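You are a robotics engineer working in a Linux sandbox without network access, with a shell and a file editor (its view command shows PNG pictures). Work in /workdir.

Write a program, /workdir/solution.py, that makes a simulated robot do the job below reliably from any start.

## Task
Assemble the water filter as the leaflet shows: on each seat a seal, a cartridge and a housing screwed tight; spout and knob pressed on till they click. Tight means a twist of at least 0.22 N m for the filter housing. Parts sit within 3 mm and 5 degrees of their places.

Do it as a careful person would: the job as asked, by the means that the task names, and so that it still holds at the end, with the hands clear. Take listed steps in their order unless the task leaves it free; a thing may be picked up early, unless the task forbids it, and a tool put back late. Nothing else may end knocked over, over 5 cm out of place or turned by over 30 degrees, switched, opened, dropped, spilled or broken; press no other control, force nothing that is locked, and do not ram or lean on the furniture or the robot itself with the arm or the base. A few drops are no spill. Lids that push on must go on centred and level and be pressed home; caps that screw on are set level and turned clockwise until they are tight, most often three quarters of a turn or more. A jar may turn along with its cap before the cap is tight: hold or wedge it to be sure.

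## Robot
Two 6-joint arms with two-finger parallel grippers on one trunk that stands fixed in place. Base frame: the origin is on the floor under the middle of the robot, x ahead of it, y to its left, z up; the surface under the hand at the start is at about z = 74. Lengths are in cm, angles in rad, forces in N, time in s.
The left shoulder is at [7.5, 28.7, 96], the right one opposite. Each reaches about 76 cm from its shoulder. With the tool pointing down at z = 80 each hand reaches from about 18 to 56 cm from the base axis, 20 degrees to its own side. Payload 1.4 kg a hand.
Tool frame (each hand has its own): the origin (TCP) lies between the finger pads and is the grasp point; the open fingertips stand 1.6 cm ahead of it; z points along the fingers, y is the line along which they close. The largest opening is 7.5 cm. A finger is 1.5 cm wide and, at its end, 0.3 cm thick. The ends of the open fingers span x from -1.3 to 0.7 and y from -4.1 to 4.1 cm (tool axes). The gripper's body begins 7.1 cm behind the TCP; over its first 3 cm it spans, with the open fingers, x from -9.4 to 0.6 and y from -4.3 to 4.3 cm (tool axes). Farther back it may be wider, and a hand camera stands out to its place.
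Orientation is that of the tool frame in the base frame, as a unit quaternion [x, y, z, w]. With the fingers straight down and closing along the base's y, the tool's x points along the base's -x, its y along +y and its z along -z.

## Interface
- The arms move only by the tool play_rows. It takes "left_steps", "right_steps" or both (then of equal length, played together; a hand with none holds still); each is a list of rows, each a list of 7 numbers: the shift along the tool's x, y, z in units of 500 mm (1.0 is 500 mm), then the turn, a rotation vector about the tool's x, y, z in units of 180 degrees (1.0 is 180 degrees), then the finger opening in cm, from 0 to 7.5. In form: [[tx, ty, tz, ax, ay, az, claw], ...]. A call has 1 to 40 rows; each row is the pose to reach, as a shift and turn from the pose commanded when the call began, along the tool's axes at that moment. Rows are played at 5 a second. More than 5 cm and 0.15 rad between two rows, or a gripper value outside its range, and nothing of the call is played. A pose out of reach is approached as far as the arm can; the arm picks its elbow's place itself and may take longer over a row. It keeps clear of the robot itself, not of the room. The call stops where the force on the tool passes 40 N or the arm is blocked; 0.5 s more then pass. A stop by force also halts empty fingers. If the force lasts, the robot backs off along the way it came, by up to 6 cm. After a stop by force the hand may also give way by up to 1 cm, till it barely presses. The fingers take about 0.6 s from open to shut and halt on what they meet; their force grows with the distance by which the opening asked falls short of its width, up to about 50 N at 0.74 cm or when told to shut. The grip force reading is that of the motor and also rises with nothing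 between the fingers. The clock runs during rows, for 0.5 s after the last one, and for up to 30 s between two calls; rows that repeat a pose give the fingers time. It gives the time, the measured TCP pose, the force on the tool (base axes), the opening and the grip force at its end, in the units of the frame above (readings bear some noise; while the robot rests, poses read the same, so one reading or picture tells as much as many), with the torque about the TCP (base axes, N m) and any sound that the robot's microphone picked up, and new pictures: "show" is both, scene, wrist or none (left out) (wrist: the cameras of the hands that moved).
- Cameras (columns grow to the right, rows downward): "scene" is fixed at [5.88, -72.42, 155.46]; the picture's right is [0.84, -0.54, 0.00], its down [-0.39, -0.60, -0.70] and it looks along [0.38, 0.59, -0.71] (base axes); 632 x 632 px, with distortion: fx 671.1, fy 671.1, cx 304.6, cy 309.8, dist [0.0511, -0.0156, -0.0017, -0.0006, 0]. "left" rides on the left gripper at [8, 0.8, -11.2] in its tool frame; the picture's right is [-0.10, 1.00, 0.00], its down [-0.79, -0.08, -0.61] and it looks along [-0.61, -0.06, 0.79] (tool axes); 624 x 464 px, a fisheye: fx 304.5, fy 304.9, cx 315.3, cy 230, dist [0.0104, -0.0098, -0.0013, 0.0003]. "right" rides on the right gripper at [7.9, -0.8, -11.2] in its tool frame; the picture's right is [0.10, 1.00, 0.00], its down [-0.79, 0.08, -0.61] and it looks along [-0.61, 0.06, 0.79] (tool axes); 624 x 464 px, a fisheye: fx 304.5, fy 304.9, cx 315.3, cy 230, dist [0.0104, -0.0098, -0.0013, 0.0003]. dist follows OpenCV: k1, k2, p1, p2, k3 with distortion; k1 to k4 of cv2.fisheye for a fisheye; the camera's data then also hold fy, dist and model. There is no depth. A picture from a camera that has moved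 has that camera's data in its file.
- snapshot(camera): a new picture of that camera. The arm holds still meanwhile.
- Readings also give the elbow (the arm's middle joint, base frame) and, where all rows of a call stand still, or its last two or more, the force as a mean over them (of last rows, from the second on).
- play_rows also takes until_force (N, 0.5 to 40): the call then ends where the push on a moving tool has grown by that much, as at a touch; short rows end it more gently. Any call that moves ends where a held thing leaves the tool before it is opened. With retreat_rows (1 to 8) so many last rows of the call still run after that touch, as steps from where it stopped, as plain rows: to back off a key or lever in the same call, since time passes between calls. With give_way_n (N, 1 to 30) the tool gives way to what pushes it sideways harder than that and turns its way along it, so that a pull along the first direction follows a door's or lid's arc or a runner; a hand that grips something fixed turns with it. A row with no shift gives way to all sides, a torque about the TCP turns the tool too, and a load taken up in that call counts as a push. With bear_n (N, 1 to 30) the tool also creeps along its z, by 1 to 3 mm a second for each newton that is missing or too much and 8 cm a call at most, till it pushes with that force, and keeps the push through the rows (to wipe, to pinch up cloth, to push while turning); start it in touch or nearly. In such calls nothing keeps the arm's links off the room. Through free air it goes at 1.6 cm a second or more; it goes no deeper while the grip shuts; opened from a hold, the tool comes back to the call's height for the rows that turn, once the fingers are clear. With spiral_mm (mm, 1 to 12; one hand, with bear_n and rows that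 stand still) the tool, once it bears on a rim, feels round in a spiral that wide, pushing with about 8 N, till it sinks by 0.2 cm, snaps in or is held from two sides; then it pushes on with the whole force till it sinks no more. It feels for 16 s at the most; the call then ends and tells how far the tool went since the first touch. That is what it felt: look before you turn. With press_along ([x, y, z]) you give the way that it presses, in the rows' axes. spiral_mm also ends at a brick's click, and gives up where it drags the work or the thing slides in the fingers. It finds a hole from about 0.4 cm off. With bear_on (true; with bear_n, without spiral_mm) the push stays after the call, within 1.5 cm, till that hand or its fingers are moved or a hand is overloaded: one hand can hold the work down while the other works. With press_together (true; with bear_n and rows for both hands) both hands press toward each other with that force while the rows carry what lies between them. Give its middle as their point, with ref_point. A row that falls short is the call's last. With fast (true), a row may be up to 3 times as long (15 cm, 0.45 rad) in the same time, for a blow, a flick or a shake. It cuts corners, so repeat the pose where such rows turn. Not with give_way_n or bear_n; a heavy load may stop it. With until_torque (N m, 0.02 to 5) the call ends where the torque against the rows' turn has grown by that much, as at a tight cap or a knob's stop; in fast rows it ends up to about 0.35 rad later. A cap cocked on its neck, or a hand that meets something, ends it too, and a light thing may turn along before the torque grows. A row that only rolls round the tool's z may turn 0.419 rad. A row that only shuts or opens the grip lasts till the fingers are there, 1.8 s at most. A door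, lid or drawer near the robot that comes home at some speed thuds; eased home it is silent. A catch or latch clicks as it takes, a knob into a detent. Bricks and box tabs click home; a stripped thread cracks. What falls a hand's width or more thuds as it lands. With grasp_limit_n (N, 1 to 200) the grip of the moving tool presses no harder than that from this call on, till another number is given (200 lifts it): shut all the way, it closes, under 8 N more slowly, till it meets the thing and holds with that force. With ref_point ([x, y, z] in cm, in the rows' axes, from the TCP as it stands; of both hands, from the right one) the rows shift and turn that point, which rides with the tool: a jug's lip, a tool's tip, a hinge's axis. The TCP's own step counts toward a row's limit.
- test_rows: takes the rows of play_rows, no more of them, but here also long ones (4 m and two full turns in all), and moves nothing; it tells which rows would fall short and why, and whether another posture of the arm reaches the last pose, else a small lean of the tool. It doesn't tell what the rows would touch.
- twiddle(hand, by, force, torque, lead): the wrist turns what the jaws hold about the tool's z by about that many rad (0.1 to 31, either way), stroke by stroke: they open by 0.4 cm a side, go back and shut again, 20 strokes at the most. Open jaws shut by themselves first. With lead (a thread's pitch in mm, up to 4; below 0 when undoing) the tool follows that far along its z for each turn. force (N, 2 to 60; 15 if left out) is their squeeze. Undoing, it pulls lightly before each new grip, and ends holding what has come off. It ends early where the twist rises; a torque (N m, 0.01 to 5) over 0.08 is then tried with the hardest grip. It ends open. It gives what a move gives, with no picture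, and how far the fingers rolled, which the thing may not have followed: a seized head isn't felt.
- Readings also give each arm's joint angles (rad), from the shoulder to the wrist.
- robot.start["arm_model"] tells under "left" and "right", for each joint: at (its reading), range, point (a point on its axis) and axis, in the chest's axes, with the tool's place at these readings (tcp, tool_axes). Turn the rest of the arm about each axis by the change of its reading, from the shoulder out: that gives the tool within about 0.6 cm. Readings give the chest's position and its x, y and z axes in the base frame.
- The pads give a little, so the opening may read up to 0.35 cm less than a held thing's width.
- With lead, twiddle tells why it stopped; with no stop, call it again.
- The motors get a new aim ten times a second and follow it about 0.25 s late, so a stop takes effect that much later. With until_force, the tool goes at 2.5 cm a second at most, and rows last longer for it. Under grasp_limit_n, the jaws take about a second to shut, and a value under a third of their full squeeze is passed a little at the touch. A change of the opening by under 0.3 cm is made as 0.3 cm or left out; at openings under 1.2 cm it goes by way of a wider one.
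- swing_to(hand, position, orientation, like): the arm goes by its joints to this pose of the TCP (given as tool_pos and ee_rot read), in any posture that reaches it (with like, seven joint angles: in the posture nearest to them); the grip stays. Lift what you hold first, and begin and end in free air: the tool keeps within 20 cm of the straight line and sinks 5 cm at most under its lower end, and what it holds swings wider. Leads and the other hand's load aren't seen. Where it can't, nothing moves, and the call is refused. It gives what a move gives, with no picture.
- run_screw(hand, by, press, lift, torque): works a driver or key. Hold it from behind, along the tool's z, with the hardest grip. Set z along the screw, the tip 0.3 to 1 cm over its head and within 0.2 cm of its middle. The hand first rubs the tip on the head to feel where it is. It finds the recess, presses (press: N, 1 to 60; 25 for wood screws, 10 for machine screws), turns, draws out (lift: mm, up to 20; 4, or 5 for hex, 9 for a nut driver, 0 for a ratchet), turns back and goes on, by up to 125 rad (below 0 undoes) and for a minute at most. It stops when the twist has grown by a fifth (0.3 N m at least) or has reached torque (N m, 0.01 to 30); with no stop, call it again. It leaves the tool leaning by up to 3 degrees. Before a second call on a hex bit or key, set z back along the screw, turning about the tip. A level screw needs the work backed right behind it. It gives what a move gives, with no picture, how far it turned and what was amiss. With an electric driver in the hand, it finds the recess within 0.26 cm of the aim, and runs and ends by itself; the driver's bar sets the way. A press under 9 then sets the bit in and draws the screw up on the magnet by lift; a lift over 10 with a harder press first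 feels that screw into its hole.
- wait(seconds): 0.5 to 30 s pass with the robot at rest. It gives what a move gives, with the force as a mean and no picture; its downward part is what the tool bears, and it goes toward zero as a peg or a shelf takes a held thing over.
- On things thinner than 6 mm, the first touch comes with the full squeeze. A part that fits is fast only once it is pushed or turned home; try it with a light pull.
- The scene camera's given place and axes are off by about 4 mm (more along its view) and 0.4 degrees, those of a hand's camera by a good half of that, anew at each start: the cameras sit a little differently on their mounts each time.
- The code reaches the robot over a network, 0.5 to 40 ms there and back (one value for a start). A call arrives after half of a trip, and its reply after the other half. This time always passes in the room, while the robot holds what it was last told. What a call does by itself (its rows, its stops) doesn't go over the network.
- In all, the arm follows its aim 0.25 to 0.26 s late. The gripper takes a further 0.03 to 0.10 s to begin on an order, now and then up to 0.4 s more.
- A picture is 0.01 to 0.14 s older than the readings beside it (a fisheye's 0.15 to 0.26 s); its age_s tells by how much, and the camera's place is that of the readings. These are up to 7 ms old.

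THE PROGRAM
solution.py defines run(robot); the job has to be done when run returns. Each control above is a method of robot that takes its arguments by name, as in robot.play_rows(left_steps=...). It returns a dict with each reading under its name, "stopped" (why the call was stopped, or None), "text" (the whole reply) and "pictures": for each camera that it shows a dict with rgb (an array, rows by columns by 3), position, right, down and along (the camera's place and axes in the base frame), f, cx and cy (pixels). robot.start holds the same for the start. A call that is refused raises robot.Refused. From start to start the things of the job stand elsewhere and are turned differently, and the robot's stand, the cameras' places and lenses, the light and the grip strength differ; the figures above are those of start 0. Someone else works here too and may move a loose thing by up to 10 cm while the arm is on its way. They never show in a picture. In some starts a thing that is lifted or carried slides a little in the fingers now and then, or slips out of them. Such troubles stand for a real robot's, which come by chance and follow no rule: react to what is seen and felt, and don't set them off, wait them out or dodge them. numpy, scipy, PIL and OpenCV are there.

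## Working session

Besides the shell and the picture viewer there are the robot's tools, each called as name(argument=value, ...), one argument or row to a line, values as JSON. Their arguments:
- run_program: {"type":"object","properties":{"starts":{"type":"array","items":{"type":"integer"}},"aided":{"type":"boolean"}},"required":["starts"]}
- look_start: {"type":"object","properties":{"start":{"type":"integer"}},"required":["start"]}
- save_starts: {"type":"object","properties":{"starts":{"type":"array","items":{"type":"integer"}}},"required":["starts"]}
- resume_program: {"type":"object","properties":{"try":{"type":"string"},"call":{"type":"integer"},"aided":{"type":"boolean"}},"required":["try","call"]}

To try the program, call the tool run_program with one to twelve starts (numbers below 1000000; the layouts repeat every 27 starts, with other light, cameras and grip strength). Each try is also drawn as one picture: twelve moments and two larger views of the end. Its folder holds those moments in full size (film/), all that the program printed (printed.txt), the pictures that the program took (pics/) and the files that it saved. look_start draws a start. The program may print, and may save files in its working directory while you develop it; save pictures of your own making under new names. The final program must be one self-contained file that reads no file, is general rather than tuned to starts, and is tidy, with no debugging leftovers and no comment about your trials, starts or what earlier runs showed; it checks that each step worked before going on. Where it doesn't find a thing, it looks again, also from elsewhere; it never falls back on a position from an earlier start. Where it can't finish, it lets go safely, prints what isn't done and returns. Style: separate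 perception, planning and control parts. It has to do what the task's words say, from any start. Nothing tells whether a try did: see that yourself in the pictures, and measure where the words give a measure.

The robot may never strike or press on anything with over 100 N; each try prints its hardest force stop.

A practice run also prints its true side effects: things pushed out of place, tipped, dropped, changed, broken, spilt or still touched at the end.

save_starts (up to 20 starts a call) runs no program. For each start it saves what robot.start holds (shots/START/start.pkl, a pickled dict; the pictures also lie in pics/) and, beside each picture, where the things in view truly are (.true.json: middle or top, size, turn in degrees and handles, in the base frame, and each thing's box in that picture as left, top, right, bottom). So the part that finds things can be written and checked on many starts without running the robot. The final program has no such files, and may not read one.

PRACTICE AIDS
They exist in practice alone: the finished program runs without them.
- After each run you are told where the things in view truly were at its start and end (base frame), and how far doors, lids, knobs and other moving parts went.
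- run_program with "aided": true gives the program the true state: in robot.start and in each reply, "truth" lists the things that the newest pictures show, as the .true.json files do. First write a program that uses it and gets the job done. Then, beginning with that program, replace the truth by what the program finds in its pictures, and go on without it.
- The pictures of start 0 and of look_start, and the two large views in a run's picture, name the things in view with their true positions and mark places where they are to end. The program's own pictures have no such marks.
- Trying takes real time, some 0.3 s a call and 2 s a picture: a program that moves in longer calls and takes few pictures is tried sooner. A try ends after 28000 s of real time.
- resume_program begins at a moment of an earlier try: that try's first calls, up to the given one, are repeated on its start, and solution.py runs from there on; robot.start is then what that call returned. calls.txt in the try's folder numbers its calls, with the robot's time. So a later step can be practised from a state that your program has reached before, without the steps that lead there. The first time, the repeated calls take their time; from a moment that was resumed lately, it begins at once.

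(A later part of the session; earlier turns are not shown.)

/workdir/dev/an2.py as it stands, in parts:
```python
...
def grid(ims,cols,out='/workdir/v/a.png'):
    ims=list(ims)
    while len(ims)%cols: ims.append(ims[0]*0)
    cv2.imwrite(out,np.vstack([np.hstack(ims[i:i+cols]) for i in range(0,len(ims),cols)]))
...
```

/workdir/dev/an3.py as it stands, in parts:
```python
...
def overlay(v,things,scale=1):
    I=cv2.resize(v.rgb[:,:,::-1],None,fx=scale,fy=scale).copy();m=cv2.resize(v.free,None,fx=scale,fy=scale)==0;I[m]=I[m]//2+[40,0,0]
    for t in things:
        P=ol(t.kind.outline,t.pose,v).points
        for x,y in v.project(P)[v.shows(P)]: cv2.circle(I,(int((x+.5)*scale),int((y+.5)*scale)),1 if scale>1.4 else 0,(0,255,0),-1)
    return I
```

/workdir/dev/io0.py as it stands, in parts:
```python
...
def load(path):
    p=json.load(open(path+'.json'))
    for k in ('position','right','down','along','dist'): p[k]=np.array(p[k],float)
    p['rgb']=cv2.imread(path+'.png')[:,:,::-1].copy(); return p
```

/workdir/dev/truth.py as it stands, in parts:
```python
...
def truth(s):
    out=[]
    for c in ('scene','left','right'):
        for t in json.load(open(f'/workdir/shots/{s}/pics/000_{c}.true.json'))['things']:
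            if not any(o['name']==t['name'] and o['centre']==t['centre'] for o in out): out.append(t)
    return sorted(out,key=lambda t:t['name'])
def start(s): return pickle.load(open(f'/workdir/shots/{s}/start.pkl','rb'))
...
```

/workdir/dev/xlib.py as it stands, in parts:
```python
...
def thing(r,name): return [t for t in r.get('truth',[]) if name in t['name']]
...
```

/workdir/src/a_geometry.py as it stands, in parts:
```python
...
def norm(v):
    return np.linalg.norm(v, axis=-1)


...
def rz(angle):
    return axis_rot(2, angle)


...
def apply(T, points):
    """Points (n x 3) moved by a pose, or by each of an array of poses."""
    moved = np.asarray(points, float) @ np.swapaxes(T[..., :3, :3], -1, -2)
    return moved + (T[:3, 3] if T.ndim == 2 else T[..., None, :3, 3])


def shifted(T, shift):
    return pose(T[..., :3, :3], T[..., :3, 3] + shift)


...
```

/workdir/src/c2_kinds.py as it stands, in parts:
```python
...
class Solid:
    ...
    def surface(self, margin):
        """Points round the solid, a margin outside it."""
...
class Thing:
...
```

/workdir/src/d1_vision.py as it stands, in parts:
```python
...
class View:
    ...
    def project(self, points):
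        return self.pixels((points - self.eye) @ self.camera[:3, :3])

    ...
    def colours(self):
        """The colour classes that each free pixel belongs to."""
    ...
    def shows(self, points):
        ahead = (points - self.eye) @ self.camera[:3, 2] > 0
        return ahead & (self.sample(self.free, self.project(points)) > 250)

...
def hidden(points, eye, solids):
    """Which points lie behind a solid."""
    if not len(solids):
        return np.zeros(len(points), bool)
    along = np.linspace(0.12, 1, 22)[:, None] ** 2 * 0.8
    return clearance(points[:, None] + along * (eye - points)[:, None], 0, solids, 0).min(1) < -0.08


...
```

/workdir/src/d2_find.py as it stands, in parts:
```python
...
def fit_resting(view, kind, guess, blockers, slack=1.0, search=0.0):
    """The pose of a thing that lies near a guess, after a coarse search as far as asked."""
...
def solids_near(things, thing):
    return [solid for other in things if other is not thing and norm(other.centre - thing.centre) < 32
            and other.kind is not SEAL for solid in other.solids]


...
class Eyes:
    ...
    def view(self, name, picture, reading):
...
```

```bash
cd /workdir && cat dev/xlib.py | head -150; for f in x8 x9 x13 x17; do echo "#### $f"; cat dev/$f.py; done; cat dev/an2.py | sed -n '/def draw/,$p'; cat dev/lay.py; cat dev/truth.py
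```

```text
import pickle,time,sys,os
np.set_printoptions(precision=2,suppress=True,linewidth=200)
LOG=[];OUT=open('out.txt','w')
def say(*a): print(' '.join(' '.join(str(x).split()).replace('[ ','[').replace(' ]',']') for x in a),file=OUT,flush=True)
class Hand:
    def __init__(s,robot,side):
        s.robot=robot;s.side=side;s.m=ArmModel(robot.start,side);s.r=robot.start;s.aim=s.m.motor_state(s.r);s.open=robot.start[side+'_opening'] if robot.start['time'] else 7.5;s.open=min(s.open,7.5)
    @property
    def q(s): return s.m.motor_state(s.r)
    @property
    def T(s): return s.m.tool(s.q)
    def note(s,r,tag,n=0):
        s.r=r;k=s.side
        say(len(LOG)+1,tag,k[0],'t%.1f'%r['time'],n,'p',s.T[:3,3],'dr',np.degrees(rotvec(s.T[:3,:3]@s.m.tool(s.aim)[:3,:3].T)).round(1),'dp',s.T[:3,3]-s.m.tool(s.aim)[:3,3],'F',np.round(r.get(k+'_mean force',r[k+'_contact_force']),1),np.array(r[k+'_ft_torque']),'o',r[k+'_opening'],r[k+'_grip_force'],r['stopped'] or '',[(x,r[x]) for x in r if 'sound' in x or 'heard' in x] or '')
        extra=[l for l in r['text'].split('\n') if not l.startswith(('left_','right_','chest','time','pictures','stopped','left joints','right joints'))]
        if extra: say('   ',extra)
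        LOG.append(dict(side=k,tag=tag,open=s.open,aim=s.aim.copy(),r={x:r[x] for x in r if x!='pictures'},par=s.m.parameters,pics={c:{x:y for x,y in p.items() if x!='rgb'} for c,p in (r.get('pictures') or {}).items()}))
        for c,p in (r.get('pictures') or {}).items(): cv2.imwrite('c%03d_%s.png'%(len(LOG),c),p['rgb'][:,:,::-1])
    def play(s,qs,opens=None,tag='',**kw):
        qs=np.array(qs)
        for i in range(0,len(qs),40):
            D=inv(s.m.nominal.tool(s.aim))@s.m.nominal.tool(qs[i:i+40])
            o=np.broadcast_to(s.open if opens is None else opens,len(qs))[i:i+40]
            k=dict(kw)
            if i+40<len(qs): k.pop('show',None)
            r=s.robot.play_rows(**{s.side+'_steps':np.c_[D[:,:3,3]/50,rotvec(D[:,:3,:3])/np.pi,o].tolist()},**k)
            s.aim=qs[i:i+40][-1].copy();s.open=float(o[-1]);s.note(r,tag,len(D))
            if r['stopped'] or 'out of reach' in r['text']: s.aim=s.q;LOG[-1]['after']=s.aim.copy();break
        return r
    def jpath(s,q1,step=3.5,ang=.12,q0=None):
        q0=s.aim if q0 is None else q0
        for n in range(1,300):
            qs=q0+(q1-q0)*np.arange(n+1)[:,None]/n;T=s.m.nominal.tool(qs);D=inv(T[:-1])@T[1:]
            if norm(D[:,:3,3]).max()<step and norm(rotvec(D[:,:3,:3])).max()<ang: return list(qs[1:])
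    def ik(s,T):
        q,m=s.m.solve(T)
        if np.min(m)<0: say('UNREACHABLE',T[...,:3,3],m,q)
        return q
    def lpath(s,T,step=2,ang=.1):
        A=s.m.tool(s.aim);d,a=gap(A,T);return list(s.ik(between(A,T,int(max(d/step,a/ang))+1)))
    def go(s,T,hold=1,**kw):
        P=s.jpath(s.ik(T));return s.play(P+[P[-1]]*hold,**kw)
    def line(s,T,step=2,hold=1,**kw):
        P=s.lpath(T,step);return s.play(P+[P[-1]]*hold,**kw)
    def grip(s,o,**kw): return s.play([s.aim]*2,o,**kw)
    def view(s,target,dist,elev,az,up=0.2,roll=0):
        d=rz(az*DEG)@np.array([np.cos(elev*DEG),0,-np.sin(elev*DEG)]);right=rz(az*DEG)@Y
        return pose(np.c_[right,np.cross(d,right),d]@rz(roll*DEG)@rx(-up),np.array(target)-dist*d)@inv(s.m.mount)
    def force(s,F,M=(0,0,0),point=None,q=None):
        q=s.q if q is None else q
        return s.m.nominal.jacobian(q,s.m.nominal.tool(q)[:3,3]+(0 if point is None else point-s.m.tool(q)[:3,3])).T@np.r_[F,M]/STIFFNESS
def dump(): pickle.dump(LOG,open('log.pkl','wb'))
def thing(r,name): return [t for t in r.get('truth',[]) if name in t['name']]
GP=np.array([[0,4,1.6],[0,-4,1.6],[10,2,-11],[10,-2,-11],[8,0,-9],[-9.4,6,-6],[-9.4,-6,-6],[0,6,-6],[0,-6,-6],[-9,0,-17],[0,0,-17]])
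def safe(T,bx):
    P=apply(T,GP);return P[...,2].min()>84 and P[...,0].max()<bx+14 and P[...,0].min()>19
def calibrate(a,B,n=5):
    sg=1 if a.side=='right' else -1;c=B[:3,3]+3*Z;rng=np.random.default_rng(2);k=0;mask=open_mask(a.side)
    while k<n:
        T=a.view(c+[0,rng.uniform(-5,5),0],rng.uniform(22,32),rng.uniform(25,80),sg*[20,90,20,-20,50,0][k]+rng.uniform(-25,25),rng.uniform(.25,.5),rng.uniform(-20,20))
        q,m=a.m.solve(T)
        if m<.08 or not safe(T,c[0]) or not safe(a.m.tool(np.array(a.jpath(q)[-8:])),c[0]+2): continue
        r=a.go(T,hold=2,show='wrist',tag='cal');k+=1
        v=View(r['pictures'][a.side]);M=inv(a.m.camera(a.q))@B
        M,nn,fr,H=track(v,coarse(v,M,mask) if k<3 else M,mask)
        W=np.linalg.cholesky(np.linalg.inv(np.linalg.inv(H)*1.+np.diag([.002]*3+[.06]*3)**2)).T
        if fr>.7 and not os.environ.get('FAKE'): a.m.sightings.append((a.q,B@inv(M),W));a.m.calibrate()
        say('  fit',nn,fr,np.degrees(a.m.parameters[:8]),a.m.parameters[8:15],a.m.parameters[18:])
def true_base(robot):
    b=thing(robot.start,'base')[0];return pose(rz(b['yaw']*DEG),b['centre'][:2]+[74.5])@pose(p=[1,0,0])
SG=np.array([1,1,-1,1,1,1])
def dith(q,amp=2.2,n=6,hold=2): return [q+SG*DEAD_BAND*amp*(1-i/n)*(-1)**i for i in range(n)]+[q]*hold
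def settle(a,T=None,step=2,**kw):
    P=[] if T is None else a.lpath(T,step)
    return a.play(P+dith(P[-1] if P else a.aim),**kw)
def orient(side,p,tilt,az=0,roll=0):
    b=np.arctan2(p[1]-(30 if side=='left' else -30),p[0]-6)+az*DEG
    return rz(b)@ry(-tilt*DEG)@DOWN@rz(roll*DEG)
def tell(r,*names):
    for n in names:
        for t in thing(r,n):
            if n!='sealing' or t['centre'] not in ([31.3,0.1,75.8],[32.7,-8.3,75.8],[34.1,-16.6,75.8]): say('      T',t['name'],t['centre'],'yaw',t['yaw'],'tilt',t.get('tilt'))
def restore(robot,run,call):
    s=int(run.split('start')[1]);st=pickle.load(open('/workdir/shots/%d/start.pkl'%s,'rb'));LOG[:]=pickle.load(open('/workdir/runs/%s/log.pkl'%run,'rb'))[:call]
    now=robot.start;class_=type('R',(),dict(start=st));H=[]
    for k in SIDES:
        h=Hand(class_,k);h.robot=robot;h.r=now;l=[x for x in LOG if x['side']==k and 'aim' in x]
        if l: h.aim=l[-1].get('after',l[-1]['aim']);h.m.set_parameters(l[-1]['par']+.3*np.eye(21)[10]*(run=='007_start21'));h.open=l[-1]['open']
        H.append(h)
    return H

def base21(): return pose(rz(-91*DEG),[47,-4,74.5])@pose(p=[1,0,0])
def obs(a,*names):
    r=a.robot.snapshot(camera=a.side);LOG.append(dict(side='x'));cv2.imwrite('c%03d_obs.png'%len(LOG),r['pictures'][a.side]['rgb'][:,:,::-1]);say(len(LOG),'obs');tell(r,*names)
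from functools import partial
def vw(a,r=None):
    r=r or a.r;q=a.m.motor_state(r);C=a.m.camera(q);T=a.m.tool(q);v=View(r['pictures'][a.side],C,[apply(inv(C)@T,h) for h in gripper_hulls(r[a.side+'_opening'])]);v.tool=T;return v
def seebase(v,B,hidden=None):
    F=fit_pose([v],base_body_outline,B,[.02]*3+[.5]*3,(10,6),v.camera,hidden);F=fit_pose([v],base_outline,F.pose,[.02]*3+[.5]*3,(4,3,2),v.camera,hidden)
    say('  base sup %.2f vis %.2f'%(F.support,F.in_view),F.pose[:3,3]-B[:3,3],np.degrees(rotvec(F.pose[:3,:3]@B[:3,:3].T)));return F.pose
def inhand(v,f,grip,spread=(.15,.15,.15,.4,.4,.4),ws=(12,8,5,3,2)):
    H=v.tool@grip
    if ws[0]>8:
        fr=v.tool@pose(p=[0,0,1.2]);H,sc=best_of(v,f,H,variations(H,fr,(.26,.52,0,.6,.3,.6),(.087,.087,1,.3,.3,.3)),4);ws=(6,4,3,2)
    F=fit_pose([v],f,H,spread,ws,v.tool);g=inv(v.tool)@F.pose
    say('  held sup %.2f vis %.2f'%(F.support,F.in_view),'p',g[:3,3],'ax',g[:3,2],'moved',g[:3,3]-grip[:3,3],'%.1f'%np.degrees(norm(g[:3,2]-grip[:3,2])),'world',F.pose[:3,3]);return g
def aligned(T,grip,P):
    "tool pose near T that puts the held part's axis and origin at P"
    H=T@grip;T=turned(T,turn_onto(H[:3,2],P[:3,2]),H[:3,3]);return shifted(T,P[:3,3]-H[:3,3])
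def rel(Bs,v,g): H=inv(Bs)@v.tool@g;say('  in base',H[:3,3],np.degrees(H[:2,2]).round(1));return H
def tipgrasp(R,p,depth): return pose(R,p)@pose(p=[0,0,depth-1.6])
def press(a,q,F,M=(0,0,0),point=None,hold=3,**kw):
    P=a.jpath(q+a.force(F,M,point,q),1.5,.06);return a.play(P+[P[-1]]*hold,**kw)
# world from truth
KINDS={c:cartridge(c) for c in CARTRIDGES}
def world_of(T):
    W=[]
    for t in T:
        n=t['name'];c=np.array(t['centre']);Rz=rz(t['yaw']*DEG)
        if 'filter base' in n: W.append(Thing(BASE,pose(Rz,[c[0],c[1],74.5])@pose(p=X)))
        elif 'rest' in n: W.append(Thing(SEAL_REST,pose(Rz,[c[0],c[1],74])))
        elif 'holder' in n: W.append(Thing(HOLDER,pose(Rz,[c[0],c[1],74])))
        elif 'sealing' in n: W.append(Thing(SEAL,pose(Rz,c-.23*Z)))
        elif 'knob' in n: W.append(Thing(KNOB,pose(Rz,c-.92*Z)))
        elif 'cartridge' in n: W.append(Thing(KINDS[n.split()[0]],pose(Rz,c-3.78*Z)))
        elif 'housing' in n: W.append(Thing(HOUSING,pose(Rz@ry(t['tilt']*DEG),c)@pose(p=-5*Z)))
    return W
def solids_of(W,*skip): return FURNITURE+[s for t in W if t not in skip for s in t.solids]
def wrench(a,point):
    J=a.m.true.jacobian(a.q+a.m.error(a.q),point);return np.linalg.solve(J.T,STIFFNESS*(a.aim-a.q))
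def lean(G): return np.degrees(np.arctan2(G[0,2],-G[2,2]))
def truth21():
    sys.path.insert(0,'/workdir/dev');import truth;return truth.truth(21)
#### x8
def run(robot):
  try:
    B=base21();L,R=restore(robot,'007_start21',14)
    seat=apply(B,[[-2.7,0,3.1]])[0]
    T=R.view(seat+Z,34,22,85,.45);R.go(T,tag='obs')
    for p,sx,roll in (([32.7,-8.3,75.6],-2.7,-25),([31.3,.1,75.6],-11.5,-30)):
        P=pose(p=p);Rg=orient('left',p,15,roll=roll);G0=pose(Rg,p+2.62*Rg[:,1]-.2*Z)@pose(p=[-.3,0,-1.6])
        L.go(shifted(G0,11*Z),opens=1.4);settle(L,shifted(G0,2.5*Z),show='wrist',tag='pre');v=vw(L)
        F=fit_pose([v],seal_outline,P,[.01]*3+[.5]*3,(12,8,5,3,2));say('ring',F.pose[:3,3]-p,F.support);G0=shifted(G0,F.pose[:3,3]-p)
        settle(L,G0,1,tag='at');L.play([L.aim]*2,0,grasp_limit_n=12,tag='pinch');g=inv(L.T)@F.pose
        r=L.line(shifted(G0,4*Z),hold=2,show='wrist',tag='lift');tell(r,'sealing');g=inhand(vw(L),seal_outline,g)
        L.line(shifted(G0,9*Z))
        seat=apply(B,[[sx,0,3.1]])[0];T=pose(orient('left',seat,15),seat)
        def target(Bs,off,h,tilt=10):
            H=T@g;out=unit((T[:3,3]-H[:3,3])*[1,1,0]);ax=Z*np.cos(tilt*DEG)-out*np.sin(tilt*DEG)
            A=aligned(T,g,pose(turn_onto(Z,ax),apply(Bs,[sx,0,NECK_TOP])+off*out))
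            low=apply(A,[[.65,0,1.6],[-.65,0,1.6]])[:,2].min();return shifted(A,(h+apply(Bs,[sx,0,NECK_TOP])[2]-low)*Z)
        L.go(target(B,-.4,6));r=settle(L,target(B,-.4,2.4),show='wrist',tag='above');v=vw(L);Bs=seebase(v,B);g=inhand(v,seal_outline,g,ws=(6,4,3,2));rel(Bs,v,g)
        r=settle(L,target(Bs,-.4,.5),1,show='wrist',tag='down');v=vw(L);Bs=seebase(v,B);rel(Bs,v,inhand(v,seal_outline,g,ws=(6,4,3,2)));tell(r,'sealing')
        r=settle(L,target(Bs,.3,.05),.2,show='wrist',tag='pull');v=vw(L);Bs=seebase(v,B);rel(Bs,v,inhand(v,seal_outline,g,ws=(6,4,3,2)));tell(r,'sealing')
        obs(R)
        r=L.play([L.aim]*2,1.4,show='wrist',tag='open');tell(r,'sealing');r=L.line(shifted(L.m.tool(L.aim),8*Z),show='wrist',tag='off');tell(r,'sealing');say('seat',seat)
  finally: dump()
#### x9
def run(robot):
  try:
    B=base21();L,R=restore(robot,'013_start21',41)
    R.go(pose(DOWN,[25,-45,98]))
    # nudge
    seat=apply(B,[-11.5,0,3.1]);d=unit([.6,-.4,0]);Rg=rz(np.arctan2(d[1],d[0]))@ry(-10*DEG)@DOWN
    Rg=orient('left',seat,15);say('y',Rg[:,1],d)
    L.go(tipgrasp(Rg,seat+5.1*d+6*Z,0),opens=0);settle(L,tipgrasp(Rg,seat+5.1*d+.4*Z,0));r=settle(L,tipgrasp(Rg,seat+3.55*d+.4*Z,0),.3,show='wrist',tag='nudge');tell(r,'sealing')
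    r=L.line(tipgrasp(Rg,seat+4*d+9*Z,0),show='wrist');tell(r,'sealing')
    p=np.array([34.1,-16.6,75.6]);sx=6.1
    P=pose(p=p);Rg=rz(-80*DEG)@ry(-40*DEG)@DOWN;G0=pose(Rg,p+2.75*Rg[:,1]-.4*Z+.3*(rz(-80*DEG)@X))@pose(p=[-.65,0,-1.6])
    L.go(shifted(G0,11*Z),opens=1.3);settle(L,shifted(G0,2.5*Z),show='wrist',tag='pre');v=vw(L)
    F=fit_pose([v],seal_outline,P,[.01]*3+[.5]*3,(12,8,5,3,2));say('ring',F.pose[:3,3]-p,F.support);G0=shifted(G0,F.pose[:3,3]-p)
    settle(L,G0,1,tag='at');L.play([L.aim]*2,0,grasp_limit_n=12,tag='pinch');g=inv(L.T)@F.pose
    r=L.line(shifted(G0,4*Z),hold=2,show='wrist',tag='lift');tell(r,'sealing');g=inhand(vw(L),seal_outline,g)
    L.line(shifted(G0,9*Z))
    seat=apply(B,[[sx,0,3.1]])[0];T=pose(orient('left',seat,40),seat)
    def target(Bs,off,h,tilt=11):
        H=T@g;out=unit((T[:3,3]-H[:3,3])*[1,1,0]);out=T[:3,1];ax=Z*np.cos(tilt*DEG)-out*np.sin(tilt*DEG)
        A=aligned(T,g,pose(turn_onto(Z,ax),apply(Bs,[sx,0,NECK_TOP])+off*out))
        low=apply(A,[[.65,0,1.6],[-.65,0,1.6]])[:,2].min();return shifted(A,(h+apply(Bs,[sx,0,NECK_TOP])[2]-low)*Z)
    L.go(target(B,-.4,6));r=settle(L,target(B,-.4,2.4),show='wrist',tag='above');v=vw(L);Bs=seebase(v,B);g=inhand(v,seal_outline,g,ws=(6,4,3,2));rel(Bs,v,g)
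    r=settle(L,target(Bs,-.4,.2),1,show='wrist',tag='down');v=vw(L);Bs=seebase(v,B);rel(Bs,v,inhand(v,seal_outline,g,ws=(6,4,3,2)));tell(r,'sealing')
    r=settle(L,target(Bs,.3,.0),.2,show='wrist',tag='pull');v=vw(L);Bs=seebase(v,B);rel(Bs,v,inhand(v,seal_outline,g,ws=(6,4,3,2)));tell(r,'sealing')
    r=L.play([L.aim]*2,1.3,tag='open');r=L.line(shifted(L.m.tool(L.aim),10*Z),show='wrist',tag='off');tell(r,'sealing');say('seat',seat)
    # cartridge
    R.go(R.view(apply(B,[-2.7,0,5]),34,22,85,.45))
    f=partial(cartridge_outline,'black');p=np.array([42.5,34.4,74]);P=pose(p=p);G0=tipgrasp(orient('left',p,33),p+6*Z,1.2)
    L.go(shifted(G0,14*Z),opens=6);settle(L,G0@pose(p=[0,0,-4]),show='wrist',tag='pre');v=vw(L)
    F=fit_pose([v],f,P,[.01]*3+[.5,.5,.2],(12,8,5,3,2));say('cart',F.pose[:3,3]-p,F.support);G0=shifted(G0,F.pose[:3,3]-p)
    settle(L,G0,1,tag='at');L.play([L.aim]*2,0,grasp_limit_n=30,tag='grip');g=inv(L.T)@F.pose
    r=L.line(shifted(G0,4*Z),hold=2,show='wrist',tag='lift');tell(r,'black');g=inhand(vw(L),f,g)
    L.line(shifted(G0,12*Z));seat=apply(B,[-2.7,0,3.1]);T=pose(orient('left',seat,33),seat)
    at=lambda Bs,h:aligned(T,g,Bs@pose(p=[-2.7,0,h]))
    L.go(at(B,11));Bs=B
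    for h in (7,6.5):
        r=settle(L,at(Bs,h),show='wrist',tag='above');v=vw(L);Bs=seebase(v,B);g=inhand(v,f,g,ws=(6,4,3,2));rel(Bs,v,g);tell(r,'black')
    obs(R)
    r=settle(L,at(Bs,4.3),.4,show='wrist',tag='down');v=vw(L);Bs=seebase(v,B);g=inhand(v,f,g,ws=(6,4,3,2));rel(Bs,v,g);tell(r,'black')
    obs(R);q=L.q
    for F in (5,10,15,20):
        r=press(L,q,-F*Z,tag='press %d'%F);say('   z',apply(inv(Bs)@L.T@g,0*X))
    press(L,L.q,0*Z);L.grip(5.5);r=L.line(L.m.tool(L.aim)@pose(p=[0,0,-8]),show='wrist');tell(r,'black');obs(R)
  finally: dump()
#### x13
def run(robot):
  try:
    B=base21();L,R=restore(robot,'017_start21',155)
    P=pose(p=apply(B,[-2.7,0,4.1])+[-.1,0,.16])
    G=lambda az:P@pose(rz(az*DEG))@across(7.5,45,1.3)
    arc=lambda a,b,st:list(R.ik(np.array([G(x) for x in np.linspace(a,b,int(abs(a-b)/st)+1)[1:]])))
    az=-25
    for stroke in range(9):
        R.play(arc(az,85,7.5)+[R.ik(G(85))],tag='back')
        R.play([R.aim]*2,0,grasp_limit_n=12,tag='grip')
        r=R.play(arc(85,-25,7),tag='turn',show='wrist',until_torque=.25);tell(r,'housing')
        if r['stopped'] or abs(r['right_ft_torque'][2])>.25: break
        R.grip(7)
    H=R.T;az=np.degrees(np.arctan2(H[1,2],H[0,2]));say('az',az)
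    for k in range(6):
        if az<-35: break
        r=R.play(arc(az,az-4,2)+[R.ik(G(az-4))]*2,tag='more',show='wrist');az-=4;tell(r,'housing')
  finally: dump()
#### x17
def run(robot):
  try:
    B=base21();L,R=restore(robot,'021_start21',205);q=L.q
    def ramp(F,n,hold,back,tag):
        d=L.force(F,q=q);P=[q+d*i/n for i in list(range(1,n+1))+[n]*hold+(list(range(n-1,-1,-1)) if back else [])]
        r=L.play(P,tag=tag,show='wrist');tell(r,'knob');return r
    out=unit((L.T[:3,3]-L.m.true.origin)*[1,1,0])
    r=ramp(-22*Z+0*out,12,1,1,'plain 22 and back')
    if 'heard' not in r:
        L.play(L.jpath(q));r=ramp(-24*Z+8*out,10,1,1,'out 24 and back')
    L.play(L.jpath(q))
    for F in (20,30):
        r=L.play([q]*10,bear_n=F,press_along=(L.T[:3,:3].T@-Z).tolist(),tag='bear %d'%F,show='wrist');tell(r,'knob');L.aim=L.q;q=L.q
  finally: dump()
def draw(v,outs,c,span,n=380,up=Z,mask=True):
    d=np.array(c)-v.eye;L=norm(d);d=d/L;r=unit(np.cross(d,up));u=np.cross(d,r)
    g=(np.arange(n)-(n-1)/2)/n*span;uv=v.project(np.array(c)+g[None,:,None]*r+g[:,None,None]*u).astype(np.float32)
    I=cv2.remap(v.rgb,uv,None,cv2.INTER_CUBIC);I=np.clip((I/255)**.8*255,0,255).astype(np.uint8)[:,:,::-1].copy()
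    if mask: I[cv2.remap(v.free,uv,None,cv2.INTER_NEAREST)==0,1]+=40
    for o in outs:
        P=(o.points if hasattr(o,'points') else o)-v.eye;P=P/(P@d)[:,None]*L
        for x,y in zip(P@r,P@u): cv2.circle(I,(int((x/span*n+(n-1)/2)*8),int((y/span*n+(n-1)/2)*8)),9,(0,255,0),-1,cv2.LINE_AA,3)
    return I
def grid(ims,cols,out='/workdir/v/a.png'):
    ims=list(ims)
    while len(ims)%cols: ims.append(ims[0]*0)
    cv2.imwrite(out,np.vstack([np.hstack(ims[i:i+cols]) for i in range(0,len(ims),cols)]))
def ol(f,T,v): return f(apply(inv(T),v.eye)).moved(T)
def orth(v,T,x0,x1,y0,y1,res):
    A,B=np.meshgrid(np.arange(x0,x1,res),np.arange(y1,y0,-res));P=apply(T,np.stack([A,B,0*A],-1))
    I=cv2.remap(v.rgb,v.project(P).astype(np.float32),None,cv2.INTER_CUBIC)[:,:,::-1].copy()
    for x in range(int(x0),int(x1)+1):
        for y in range(int(y0),int(y1)+1): cv2.circle(I,(int((x-x0)/res),int((y1-y)/res)),2 if x%5==0 and y%5==0 else 1,(255,255,0),-1)
    return I
def drawfit(v,f,T,c,span,n=330,up=Z,w=3):
    o=ol(f,T,v);vis,found,pl=v.find_edges(o,w);rays=o.points-v.eye;nn=unit(np.cross(o.tangents,rays));d=-dot(pl,rays)/dot(pl,nn);P=o.points+nn*d[:,None]
    I=draw(v,[o.points[vis]],c,span,n,up);J=draw(v,[P[vis&found]],c,span,n,up);K=draw(v,[],c,span,n,up)
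    m=(J!=K).any(2);I[m]=(0,0,255);return I
import sys; sys.path.insert(0,'/workdir/dev')
from truth import *
import numpy as np
def full(s):
    out={}
    for k in (s,s+27):
        try: T=truth(k)
        except Exception: continue
        for t in T:
            out[(t['name'],round(t['centre'][0]),round(t['centre'][1]))]=t
    return list(out.values())
if __name__=='__main__':
  for s in range(27):
    T=full(s);g=lambda n:[t for t in T if n in t['name']]
    f=lambda t,y=0:'%.0f,%.0f'%tuple(t['centre'][:2])+('/%.0f'%t['yaw'] if y else '')
    print(s,'B',*[f(t,1) for t in g('filter base')],'R',*[f(t,1) for t in g('rest')],'C',*[f(t)+('!' if t['tilt']>5 else '') for t in g('cartridge')],'K',*[f(t)+('!' if t['tilt']>5 else '') for t in g('knob')],'H',*[f(t,1)+('U' if t['tilt']!=90 else '') for t in g('housing')],'S',*[f(t,1)+'t%d z%.0f'%(t['tilt'],t['centre'][2]) for t in g('swivel')],'P',*[f(t) for t in g('holder')])
import json,glob,pickle,numpy as np
def truth(s):
    out=[]
    for c in ('scene','left','right'):
        for t in json.load(open(f'/workdir/shots/{s}/pics/000_{c}.true.json'))['things']:
            if not any(o['name']==t['name'] and o['centre']==t['centre'] for o in out): out.append(t)
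    return sorted(out,key=lambda t:t['name'])
def start(s): return pickle.load(open(f'/workdir/shots/{s}/start.pkl','rb'))
if __name__=='__main__':
    names={}
    for s in range(40):
        for t in truth(s): names.setdefault(t['name'],[]).append((s,t))
    for n,l in names.items():
        print(n, set(tuple(t['size']) for s,t in l), set(tuple(t['foot_top_z']) for s,t in l), set(t['tilt'] for s,t in l))
        print('   ',' '.join(f"{s}:({t['centre'][0]:.0f},{t['centre'][1]:.0f},{t['yaw']:.0f})" for s,t in l if s<30))
    for s in range(40):
        p=start(s)['pictures']; print(s,p['scene']['position'],p['scene']['along'],p['scene']['f'],p['scene']['rgb'].shape,p['left']['f'],p['left']['rgb'].shape,p['left']['model'],start(s)['left_tool_pos'],start(s)['right_tool_pos'])
```

View /workdir/start0/pics/000_scene.png

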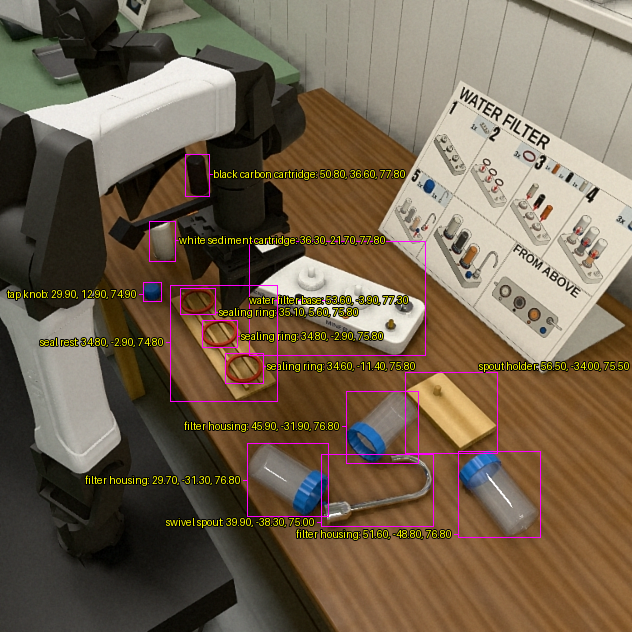

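```bash
cd /workdir && python dev/lay.py; python - <<'E'
import sys;sys.path.insert(0,'dev')
from truth import *
for t in truth(0): print(t)
s=start(0);print(s['arm_model']['left']['range'])
E
cat /tmp/sv.py | head -3; nproc; free -m
```

```text
0 B 54,-4/-63 R 35,-3/-92 C 51,37 43,21 36,22 K 30,13 H 52,-49/174 46,-32/14 30,-31/111 S 40,-38/71t94 z75 P 56,-34
1 B 53,-3/-84 R 36,0/-86 C 61,35 53,36 45,19 K 42,30 H 38,-21/120 42,-37/-97 52,-41/-91 S 69,-17/9t94 z75 P 62,-34
2 B 44,-3/-90 R 32,2/-95 C 40,32 46,42 45,21 K 62,2 H 35,-31/-91 25,-22/103 62,-34/68 S 62,-10/69t94 z76 P 52,-34
3 B 65,-1/98 R 43,1/-97 C 40,29 56,21 54,41 K 59,27 H 45,-43/-176 34,-30/36 38,-17/3 S 49,-17/2t94 z75 P 62,-29
4 B 51,-5/-93 R 32,-3/-87 C 41,20 55,35 63,35 K 33,17 H 49,-36/37 65,-27/163 54,-50/-75 S 62,-39/-119t87 z76 P 59,-35
5 B 58,1/-90 R 47,-2/-89 C 50,24 42,24 69,22 K 48,38 H 40,-28/153 55,-26/-50 71,-9/-14 S 50,-43/-112t94 z75 P 66,-29
6 B 47,-7/-91 R 32,0/-98 C 32,20 63,29 61,2 K 52,18 H 29,-34/7 42,-43/-113 34,-22/-129 S 60,-25/-52t94 z75 P 56,-37
7 B 56,13/-89 R 37,4/-90 C 60,37 33,34 73,8 K 73,18 H 49,-31/-68 37,-17/46 50,-19/5 S 63,-18/152t86 z76 P
8 B 61,-1/86 R 43,-3/-98 C 69,24 48,28 64,32 K 56,25 H 77,-16/170 44,-49/135 48,-39/156 S 44,-22/167t94 z76 P 66,-34
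9 B 48,-7/-93 R 34,-10/-88 C 65,2 34,12 63,-8 K 25,-5 H 36,-30/-75 64,-28/-164 36,-44/95 S 49,-39/166t90 z76 P 51,-37
10 B 53,4/-82 R 39,5/-85 C 66,28 35,24 67,11 K 51,34 H 50,-24/89 36,-31/-3 58,-30/-88 S 73,-21/-22t87 z75 P 67,-20
11 B 55,3/-78 R 38,6/-81 C 66,27 55,35 46,38 K 46,31 H 39,-16/-152 39,-28/30 42,-46/123 S 66,-32/-66t87 z75 P 59,-26
12 B 43,8/-90 R 29,17/-91 C 32,47 62,19 53,16 K 60,32 H 41,-36/-61 29,-17/-99 57,4/46 S 53,-19/-47t99 z76 P 57,-11
13 B 48,3/-94 R 29,-0/-87 C 37,18 61,-1 35,32 K 40,26 H 32,-22/-82 45,-27/46 30,-36/-3 S 68,-25/-29t88 z75 P 62,-23
14 B 41,1/-91 R 28,10/-94 C 45,34 54,11 57,20 K 37,50 H 38,-25/175 27,-33/-89 56,-10/22 S 37,-40/178t94 z75 P 52,-29
15 B 42,7/-93 R 28,8/-97 C 40,32 53,37 55,8 K 50,50 H 57,-6/-121 50,-28/-172 34,-29/-25 S 58,-28/111t88 z76 P 63,-24
16 B 46,7/-89 R 31,1/-88 C 34,44 61,21 36,21 K 36,29 H 40,-32/101 30,-23/35 43,-18/-24 S 60,-24/-132t87 z75 P 60,-18
17 B 53,8/-99 R 35,-4/-65 C 44,50 49,34 29,31 K 32,14 H 41,-33/60 28,-24/173 29,-40/-80 S 52,-35/-36t98 z76 P 52,-29
18 B 64,6/-88 R 40,6/-90 C 52,38 50,46 62,40 K 41,21 H 35,-18/134 50,-36/-87 51,-13/-69 S 33,-27/32t90 z74 P
19 B 43,11/-90 R 28,16/-78 C 28,38 47,43 56,48 K 42,44 H 38,-18/-67 29,-19/93 60,-15/-149 S 55,-1/-28t94 z75 P 52,-19
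20 B 45,-8/-96 R 27,-3/-98 C 44,17 32,17 56,7 K 25,37 H 41,-33/-15 30,-37/86 28,-24/91 S 48,-44/32t94 z75 P 55,-38
21 B 47,-4/-91 R 33,-8/-81 C 42,34 60,13 66,25 K 49,35 H 62,-21/-3 32,-28/63 41,-30/152 S 36,-41/-3t94 z75 P 56,-34
22 B 55,8/-100 R 32,-4/-85 C 45,48 55,38 41,8 K 37,17 H 44,-17/148 32,-26/23 45,-36/155 S 65,-23/127t99 z76 P 58,-32
23 B 58,-4/89 R 43,-8/-99 C 52,30 68,20 45,19 K 48,13 H 66,-34/-7 42,-33/66 30,-18/-11 S 46,-48/43t94 z75 P 56,-34
24 B 51,3/-101 R 36,5/-88 C 53,49 61,27 36,31 K 28,5 H 36,-28/100 31,-14/12 52,-44/-113 S 50,-32/32t95 z76 P 59,-34
25 B 56,10/101 R 40,3/-79 C 55,35 36,47 32,22 K 30,28 H 46,-37/84 33,-28/124 50,-26/-65U S 61,-29/133t94 z76 P 60,-21
26 B 43,6/-90 R 29,4/-97 C 54,6 58,25 36,38 K 35,29 H 34,-19/164 55,-12/-116 31,-31/-151 S 52,-25/-170t94 z75 P 49,-26
{'name': 'black carbon cartridge', 'centre': [50.8, 36.6, 77.8], 'size': [3.8, 3.8, 7.5], 'yaw': 81.0, 'tilt': 0, 'foot_top_z': [74.0, 81.5], 'box': [185, 154, 209, 196]}
{'name': 'filter housing', 'centre': [51.6, -48.8, 76.8], 'size': [5.6, 5.6, 10.0], 'yaw': 174.0, 'tilt': 90, 'foot_top_z': [73.9, 79.7], 'box': [458, 451, 540, 537]}
{'name': 'filter housing', 'centre': [45.9, -31.9, 76.8], 'size': [5.6, 5.6, 10.0], 'yaw': 14.0, 'tilt': 90, 'foot_top_z': [74.0, 79.6], 'box': [346, 391, 418, 463]}
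{'name': 'filter housing', 'centre': [29.7, -31.3, 76.8], 'size': [5.6, 5.6, 10.0], 'yaw': 111.0, 'tilt': 90, 'foot_top_z': [74.0, 79.6], 'box': [247, 443, 328, 516]}
{'name': 'orange mineral cartridge', 'centre': [43.4, 20.6, 77.8], 'size': [3.8, 3.8, 7.5], 'yaw': -92.0, 'tilt': 0, 'foot_top_z': [74.0, 81.5]}
{'name': 'seal rest', 'centre': [34.8, -2.9, 74.8], 'size': [25.0, 7.0, 1.6], 'yaw': -92.0, 'tilt': 0, 'foot_top_z': [74.0, 75.6], 'box': [170, 285, 277, 401]}
{'name': 'sealing ring', 'centre': [35.1, 5.6, 75.8], 'size': [5.7, 5.7, 0.5], 'yaw': -92.0, 'tilt': 0, 'foot_top_z': [75.6, 76.1], 'box': [180, 288, 215, 314]}
{'name': 'sealing ring', 'centre': [34.8, -2.9, 75.8], 'size': [5.7, 5.7, 0.5], 'yaw': -92.0, 'tilt': 0, 'foot_top_z': [75.6, 76.1], 'box': [202, 320, 237, 347]}
{'name': 'sealing ring', 'centre': [34.6, -11.4, 75.8], 'size': [5.7, 5.7, 0.5], 'yaw': -92.0, 'tilt': 0, 'foot_top_z': [75.6, 76.1], 'box': [225, 353, 263, 383]}
{'name': 'spout holder', 'centre': [56.5, -34.0, 75.5], 'size': [12.0, 7.0, 3.0], 'yaw': -90.0, 'tilt': 0, 'foot_top_z': [74.0, 77.0], 'box': [405, 372, 497, 453]}
{'name': 'swivel spout', 'centre': [39.9, -38.3, 75.0], 'size': [7.9, 2.9, 16.0], 'yaw': 71.0, 'tilt': 94, 'foot_top_z': [72.9, 77.0], 'box': [321, 454, 433, 526]}
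{'name': 'tap knob', 'centre': [29.9, 12.9, 74.9], 'size': [2.8, 2.8, 1.9], 'yaw': 84.0, 'tilt': 0, 'foot_top_z': [74.0, 75.9], 'box': [143, 282, 161, 301]}
{'name': 'water filter base', 'centre': [53.6, -3.9, 77.3], 'size': [35.0, 11.0, 6.7], 'yaw': -63.0, 'tilt': 0, 'foot_top_z': [74.0, 80.7], 'box': [249, 241, 425, 355]}
{'name': 'white sediment cartridge', 'centre': [36.3, 21.7, 77.8], 'size': [3.8, 3.8, 7.5], 'yaw': -13.0, 'tilt': 0, 'foot_top_z': [74.0, 81.5], 'box': [149, 221, 175, 261]}
[[-2.58309, 3.01942], [-1.53589, 2.05949], [0.0, 0.0], [0.03491, 3.05433], [-1.53589, 1.53589], [0.03491, 3.10669], [-2.05949, 2.05949]]
WIDEST=7.5
SURVEY = (((24, 12, 110), 5, 34), ((39, 16, 102), -8, 30), ((42, 44, 104), -62, 38), ((22, 38, 110), -12, 44))
def survey_poses(m):
2
               total        used        free      shared  buff/cache   available
Mem:            3984         344        3628          13         238        3640
Swap:              0           0           0
```

```bash
cd /workdir && ls /tmp/sv*.pkl /tmp/w*.pkl | head -30; cat > dev/sv3.py <<'E'
exec(open('/workdir/dev/an3.py').read())
KN={k.name:k for k in list(INVENTORY)+[BASE]}
def painted(view,labels,thing,blockers):
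    sh=[]
    for colour,solids in thing.kind.paints:
        pts=np.vstack([s.moved(thing.pose).surface(-0.15) for s in solids])
        ok=view.shows(pts)&~hidden(pts,view.eye,blockers)
        if ok.sum()<5: return np.nan,0
        px=view.project(pts[ok]).round().astype(int);sh.append(((labels[px[:,1],px[:,0]]&colour)>0).mean())
    return np.mean(sh),ok.mean()
R={};rng=np.random.default_rng(0)
for s in sys.argv[1:]:
    base,V,T,TB=pickle.load(open('/tmp/sv%s.pkl'%s,'rb'));th=[Thing(KN[n],p) for n,p in pickle.load(open('/tmp/w%s.pkl'%s,'rb'))[0]]
    for v in V[:-1]:
        lab=v.colours()
        for t in th:
            if norm(t.centre-v.eye)>42 or t.kind is SEAL_REST: continue
            bl=solids_near(th,t)
            for moved in (0,1):
                u=Thing(t.kind,shifted(t.pose,moved*rng.uniform(4,10)*rz(rng.uniform(0,7))@X))
                if moved and min(norm((u.centre-o.centre)[:2]) for o in th if o is not t)<8: continue
                p,vis=painted(v,lab,u,bl)
                if vis<.6: continue
                f=fit_resting(v,t.kind,u.pose,bl)
                if f.in_view>.6: R.setdefault((t.kind.name,moved),[]).append((f.support,p,norm(apply(f.pose,t.kind.centre)-u.centre)))
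for k in sorted(R):
    a=np.array(R[k]);q=[0,5,25,50] if not k[1] else [50,75,95,100]
    print(k,len(a),'sup',np.percentile(a[:,0],q),'paint',np.nanpercentile(a[:,1],q),'shift',np.percentile(a[:,2],[50,95,100]))
E
python dev/sv3.py 3 7 8 9 12 13 17 18 19 22 25 26
```

```text
/tmp/sv12.pkl
/tmp/sv13.pkl
/tmp/sv17.pkl
/tmp/sv18.pkl
/tmp/sv19.pkl
/tmp/sv22.pkl
/tmp/sv25.pkl
/tmp/sv26.pkl
/tmp/sv3.pkl
/tmp/sv7.pkl
/tmp/sv8.pkl
/tmp/sv9.pkl
/tmp/w12.pkl
/tmp/w13.pkl
/tmp/w17.pkl
/tmp/w18.pkl
/tmp/w19.pkl
/tmp/w22.pkl
/tmp/w25.pkl
/tmp/w26.pkl
/tmp/w3.pkl
/tmp/w7.pkl
/tmp/w8.pkl
/tmp/w9.pkl
('black cartridge', 0) 24 sup [0.96 0.97 1.   1.  ] paint [0.38 0.48 0.64 0.73] shift [0.14 0.31 0.35]
('black cartridge', 1) 20 sup [0.08 0.12 0.14 0.23] paint [0.   0.06 0.16 0.2 ] shift [0.4  1.01 1.03]
('filter base', 0) 26 sup [0.87 0.92 0.94 0.95] paint [0.82 0.82 0.86 0.9 ] shift [0.09 0.2  0.26]
('filter base', 1) 21 sup [0.07 0.13 0.55 0.55] paint [0.38 0.52 0.62 0.75] shift [0.3  1.27 1.41]
('housing', 0) 84 sup [0.74 0.79 0.83 0.89] paint [0.44 0.53 0.62 0.71] shift [0.22 0.58 0.96]
('housing', 1) 61 sup [0.09 0.14 0.2  0.29] paint [0.11 0.18 0.3  0.41] shift [0.4  0.84 1.09]
('knob', 0) 26 sup [0.58 0.62 1.   1.  ] paint [0.6  0.67 0.78 0.82] shift [0.18 0.34 0.42]
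('knob', 1) 19 sup [0.   0.   0.02 0.17] paint [0. 0. 0. 0.] shift [0.   0.12 1.16]
('orange cartridge', 0) 24 sup [0.81 0.82 0.89 0.93] paint [0.39 0.46 0.56 0.64] shift [0.25 0.61 0.66]
('orange cartridge', 1) 17 sup [0.   0.06 0.18 0.26] paint [0.   0.   0.23 0.55] shift [0.   0.69 0.91]
('seal', 0) 91 sup [0.86 0.93 0.97 0.99] paint [0.44 0.78 0.97 1.  ] shift [0.14 0.33 0.5 ]
('seal', 1) 43 sup [0.07 0.1  0.15 0.18] paint [0.   0.11 0.17 0.23] shift [0.31 0.76 1.11]
('spout', 0) 22 sup [0.36 0.48 0.55 0.71] paint [0.29 0.42 0.52 0.59] shift [0.28 0.48 0.81]
('spout', 1) 9 sup [0.13 0.16 0.18 0.19] paint [0.12 0.32 0.58 0.7 ] shift [0.49 0.69 0.71]
('spout holder', 0) 19 sup [0.73 0.76 0.89 0.96] paint [0.03 0.24 0.31 0.36] shift [0.28 0.6  0.76]
('spout holder', 1) 7 sup [0.24 0.3  0.46 0.51] paint [0.03 0.23 0.34 0.34] shift [0.44 0.69 0.69]
('white cartridge', 0) 26 sup [0.82 0.87 0.96 0.97] paint [0.81 0.86 0.94 0.96] shift [0.12 0.36 0.44]
('white cartridge', 1) 15 sup [0.13 0.27 0.33 0.35] paint [0.08 0.22 0.53 0.64] shift [0.34 0.72 0.79]
```

```bash
cd /workdir && cat > /tmp/p.py <<'E'
exec(open('/workdir/dev/an3.py').read())
KN={k.name:k for k in list(INVENTORY)+[BASE]}
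ims=[]
for s,idx in ((8,(1,6,7)),(25,(3,5,8))):
    base,V,T,TB=pickle.load(open('/tmp/sv%s.pkl'%s,'rb'));th=[Thing(KN[n],p) for n,p in pickle.load(open('/tmp/w%s.pkl'%s,'rb'))[0]]
    for i in {8:(7,8,9),25:(3,5,9)}[s]: ims.append(overlay(V[i],th)[::-1,::-1])
ims=[cv2.resize(i,(624,464)) for i in ims]
grid(ims,3)
E
python /tmp/p.py
```

```text
(no output)
```

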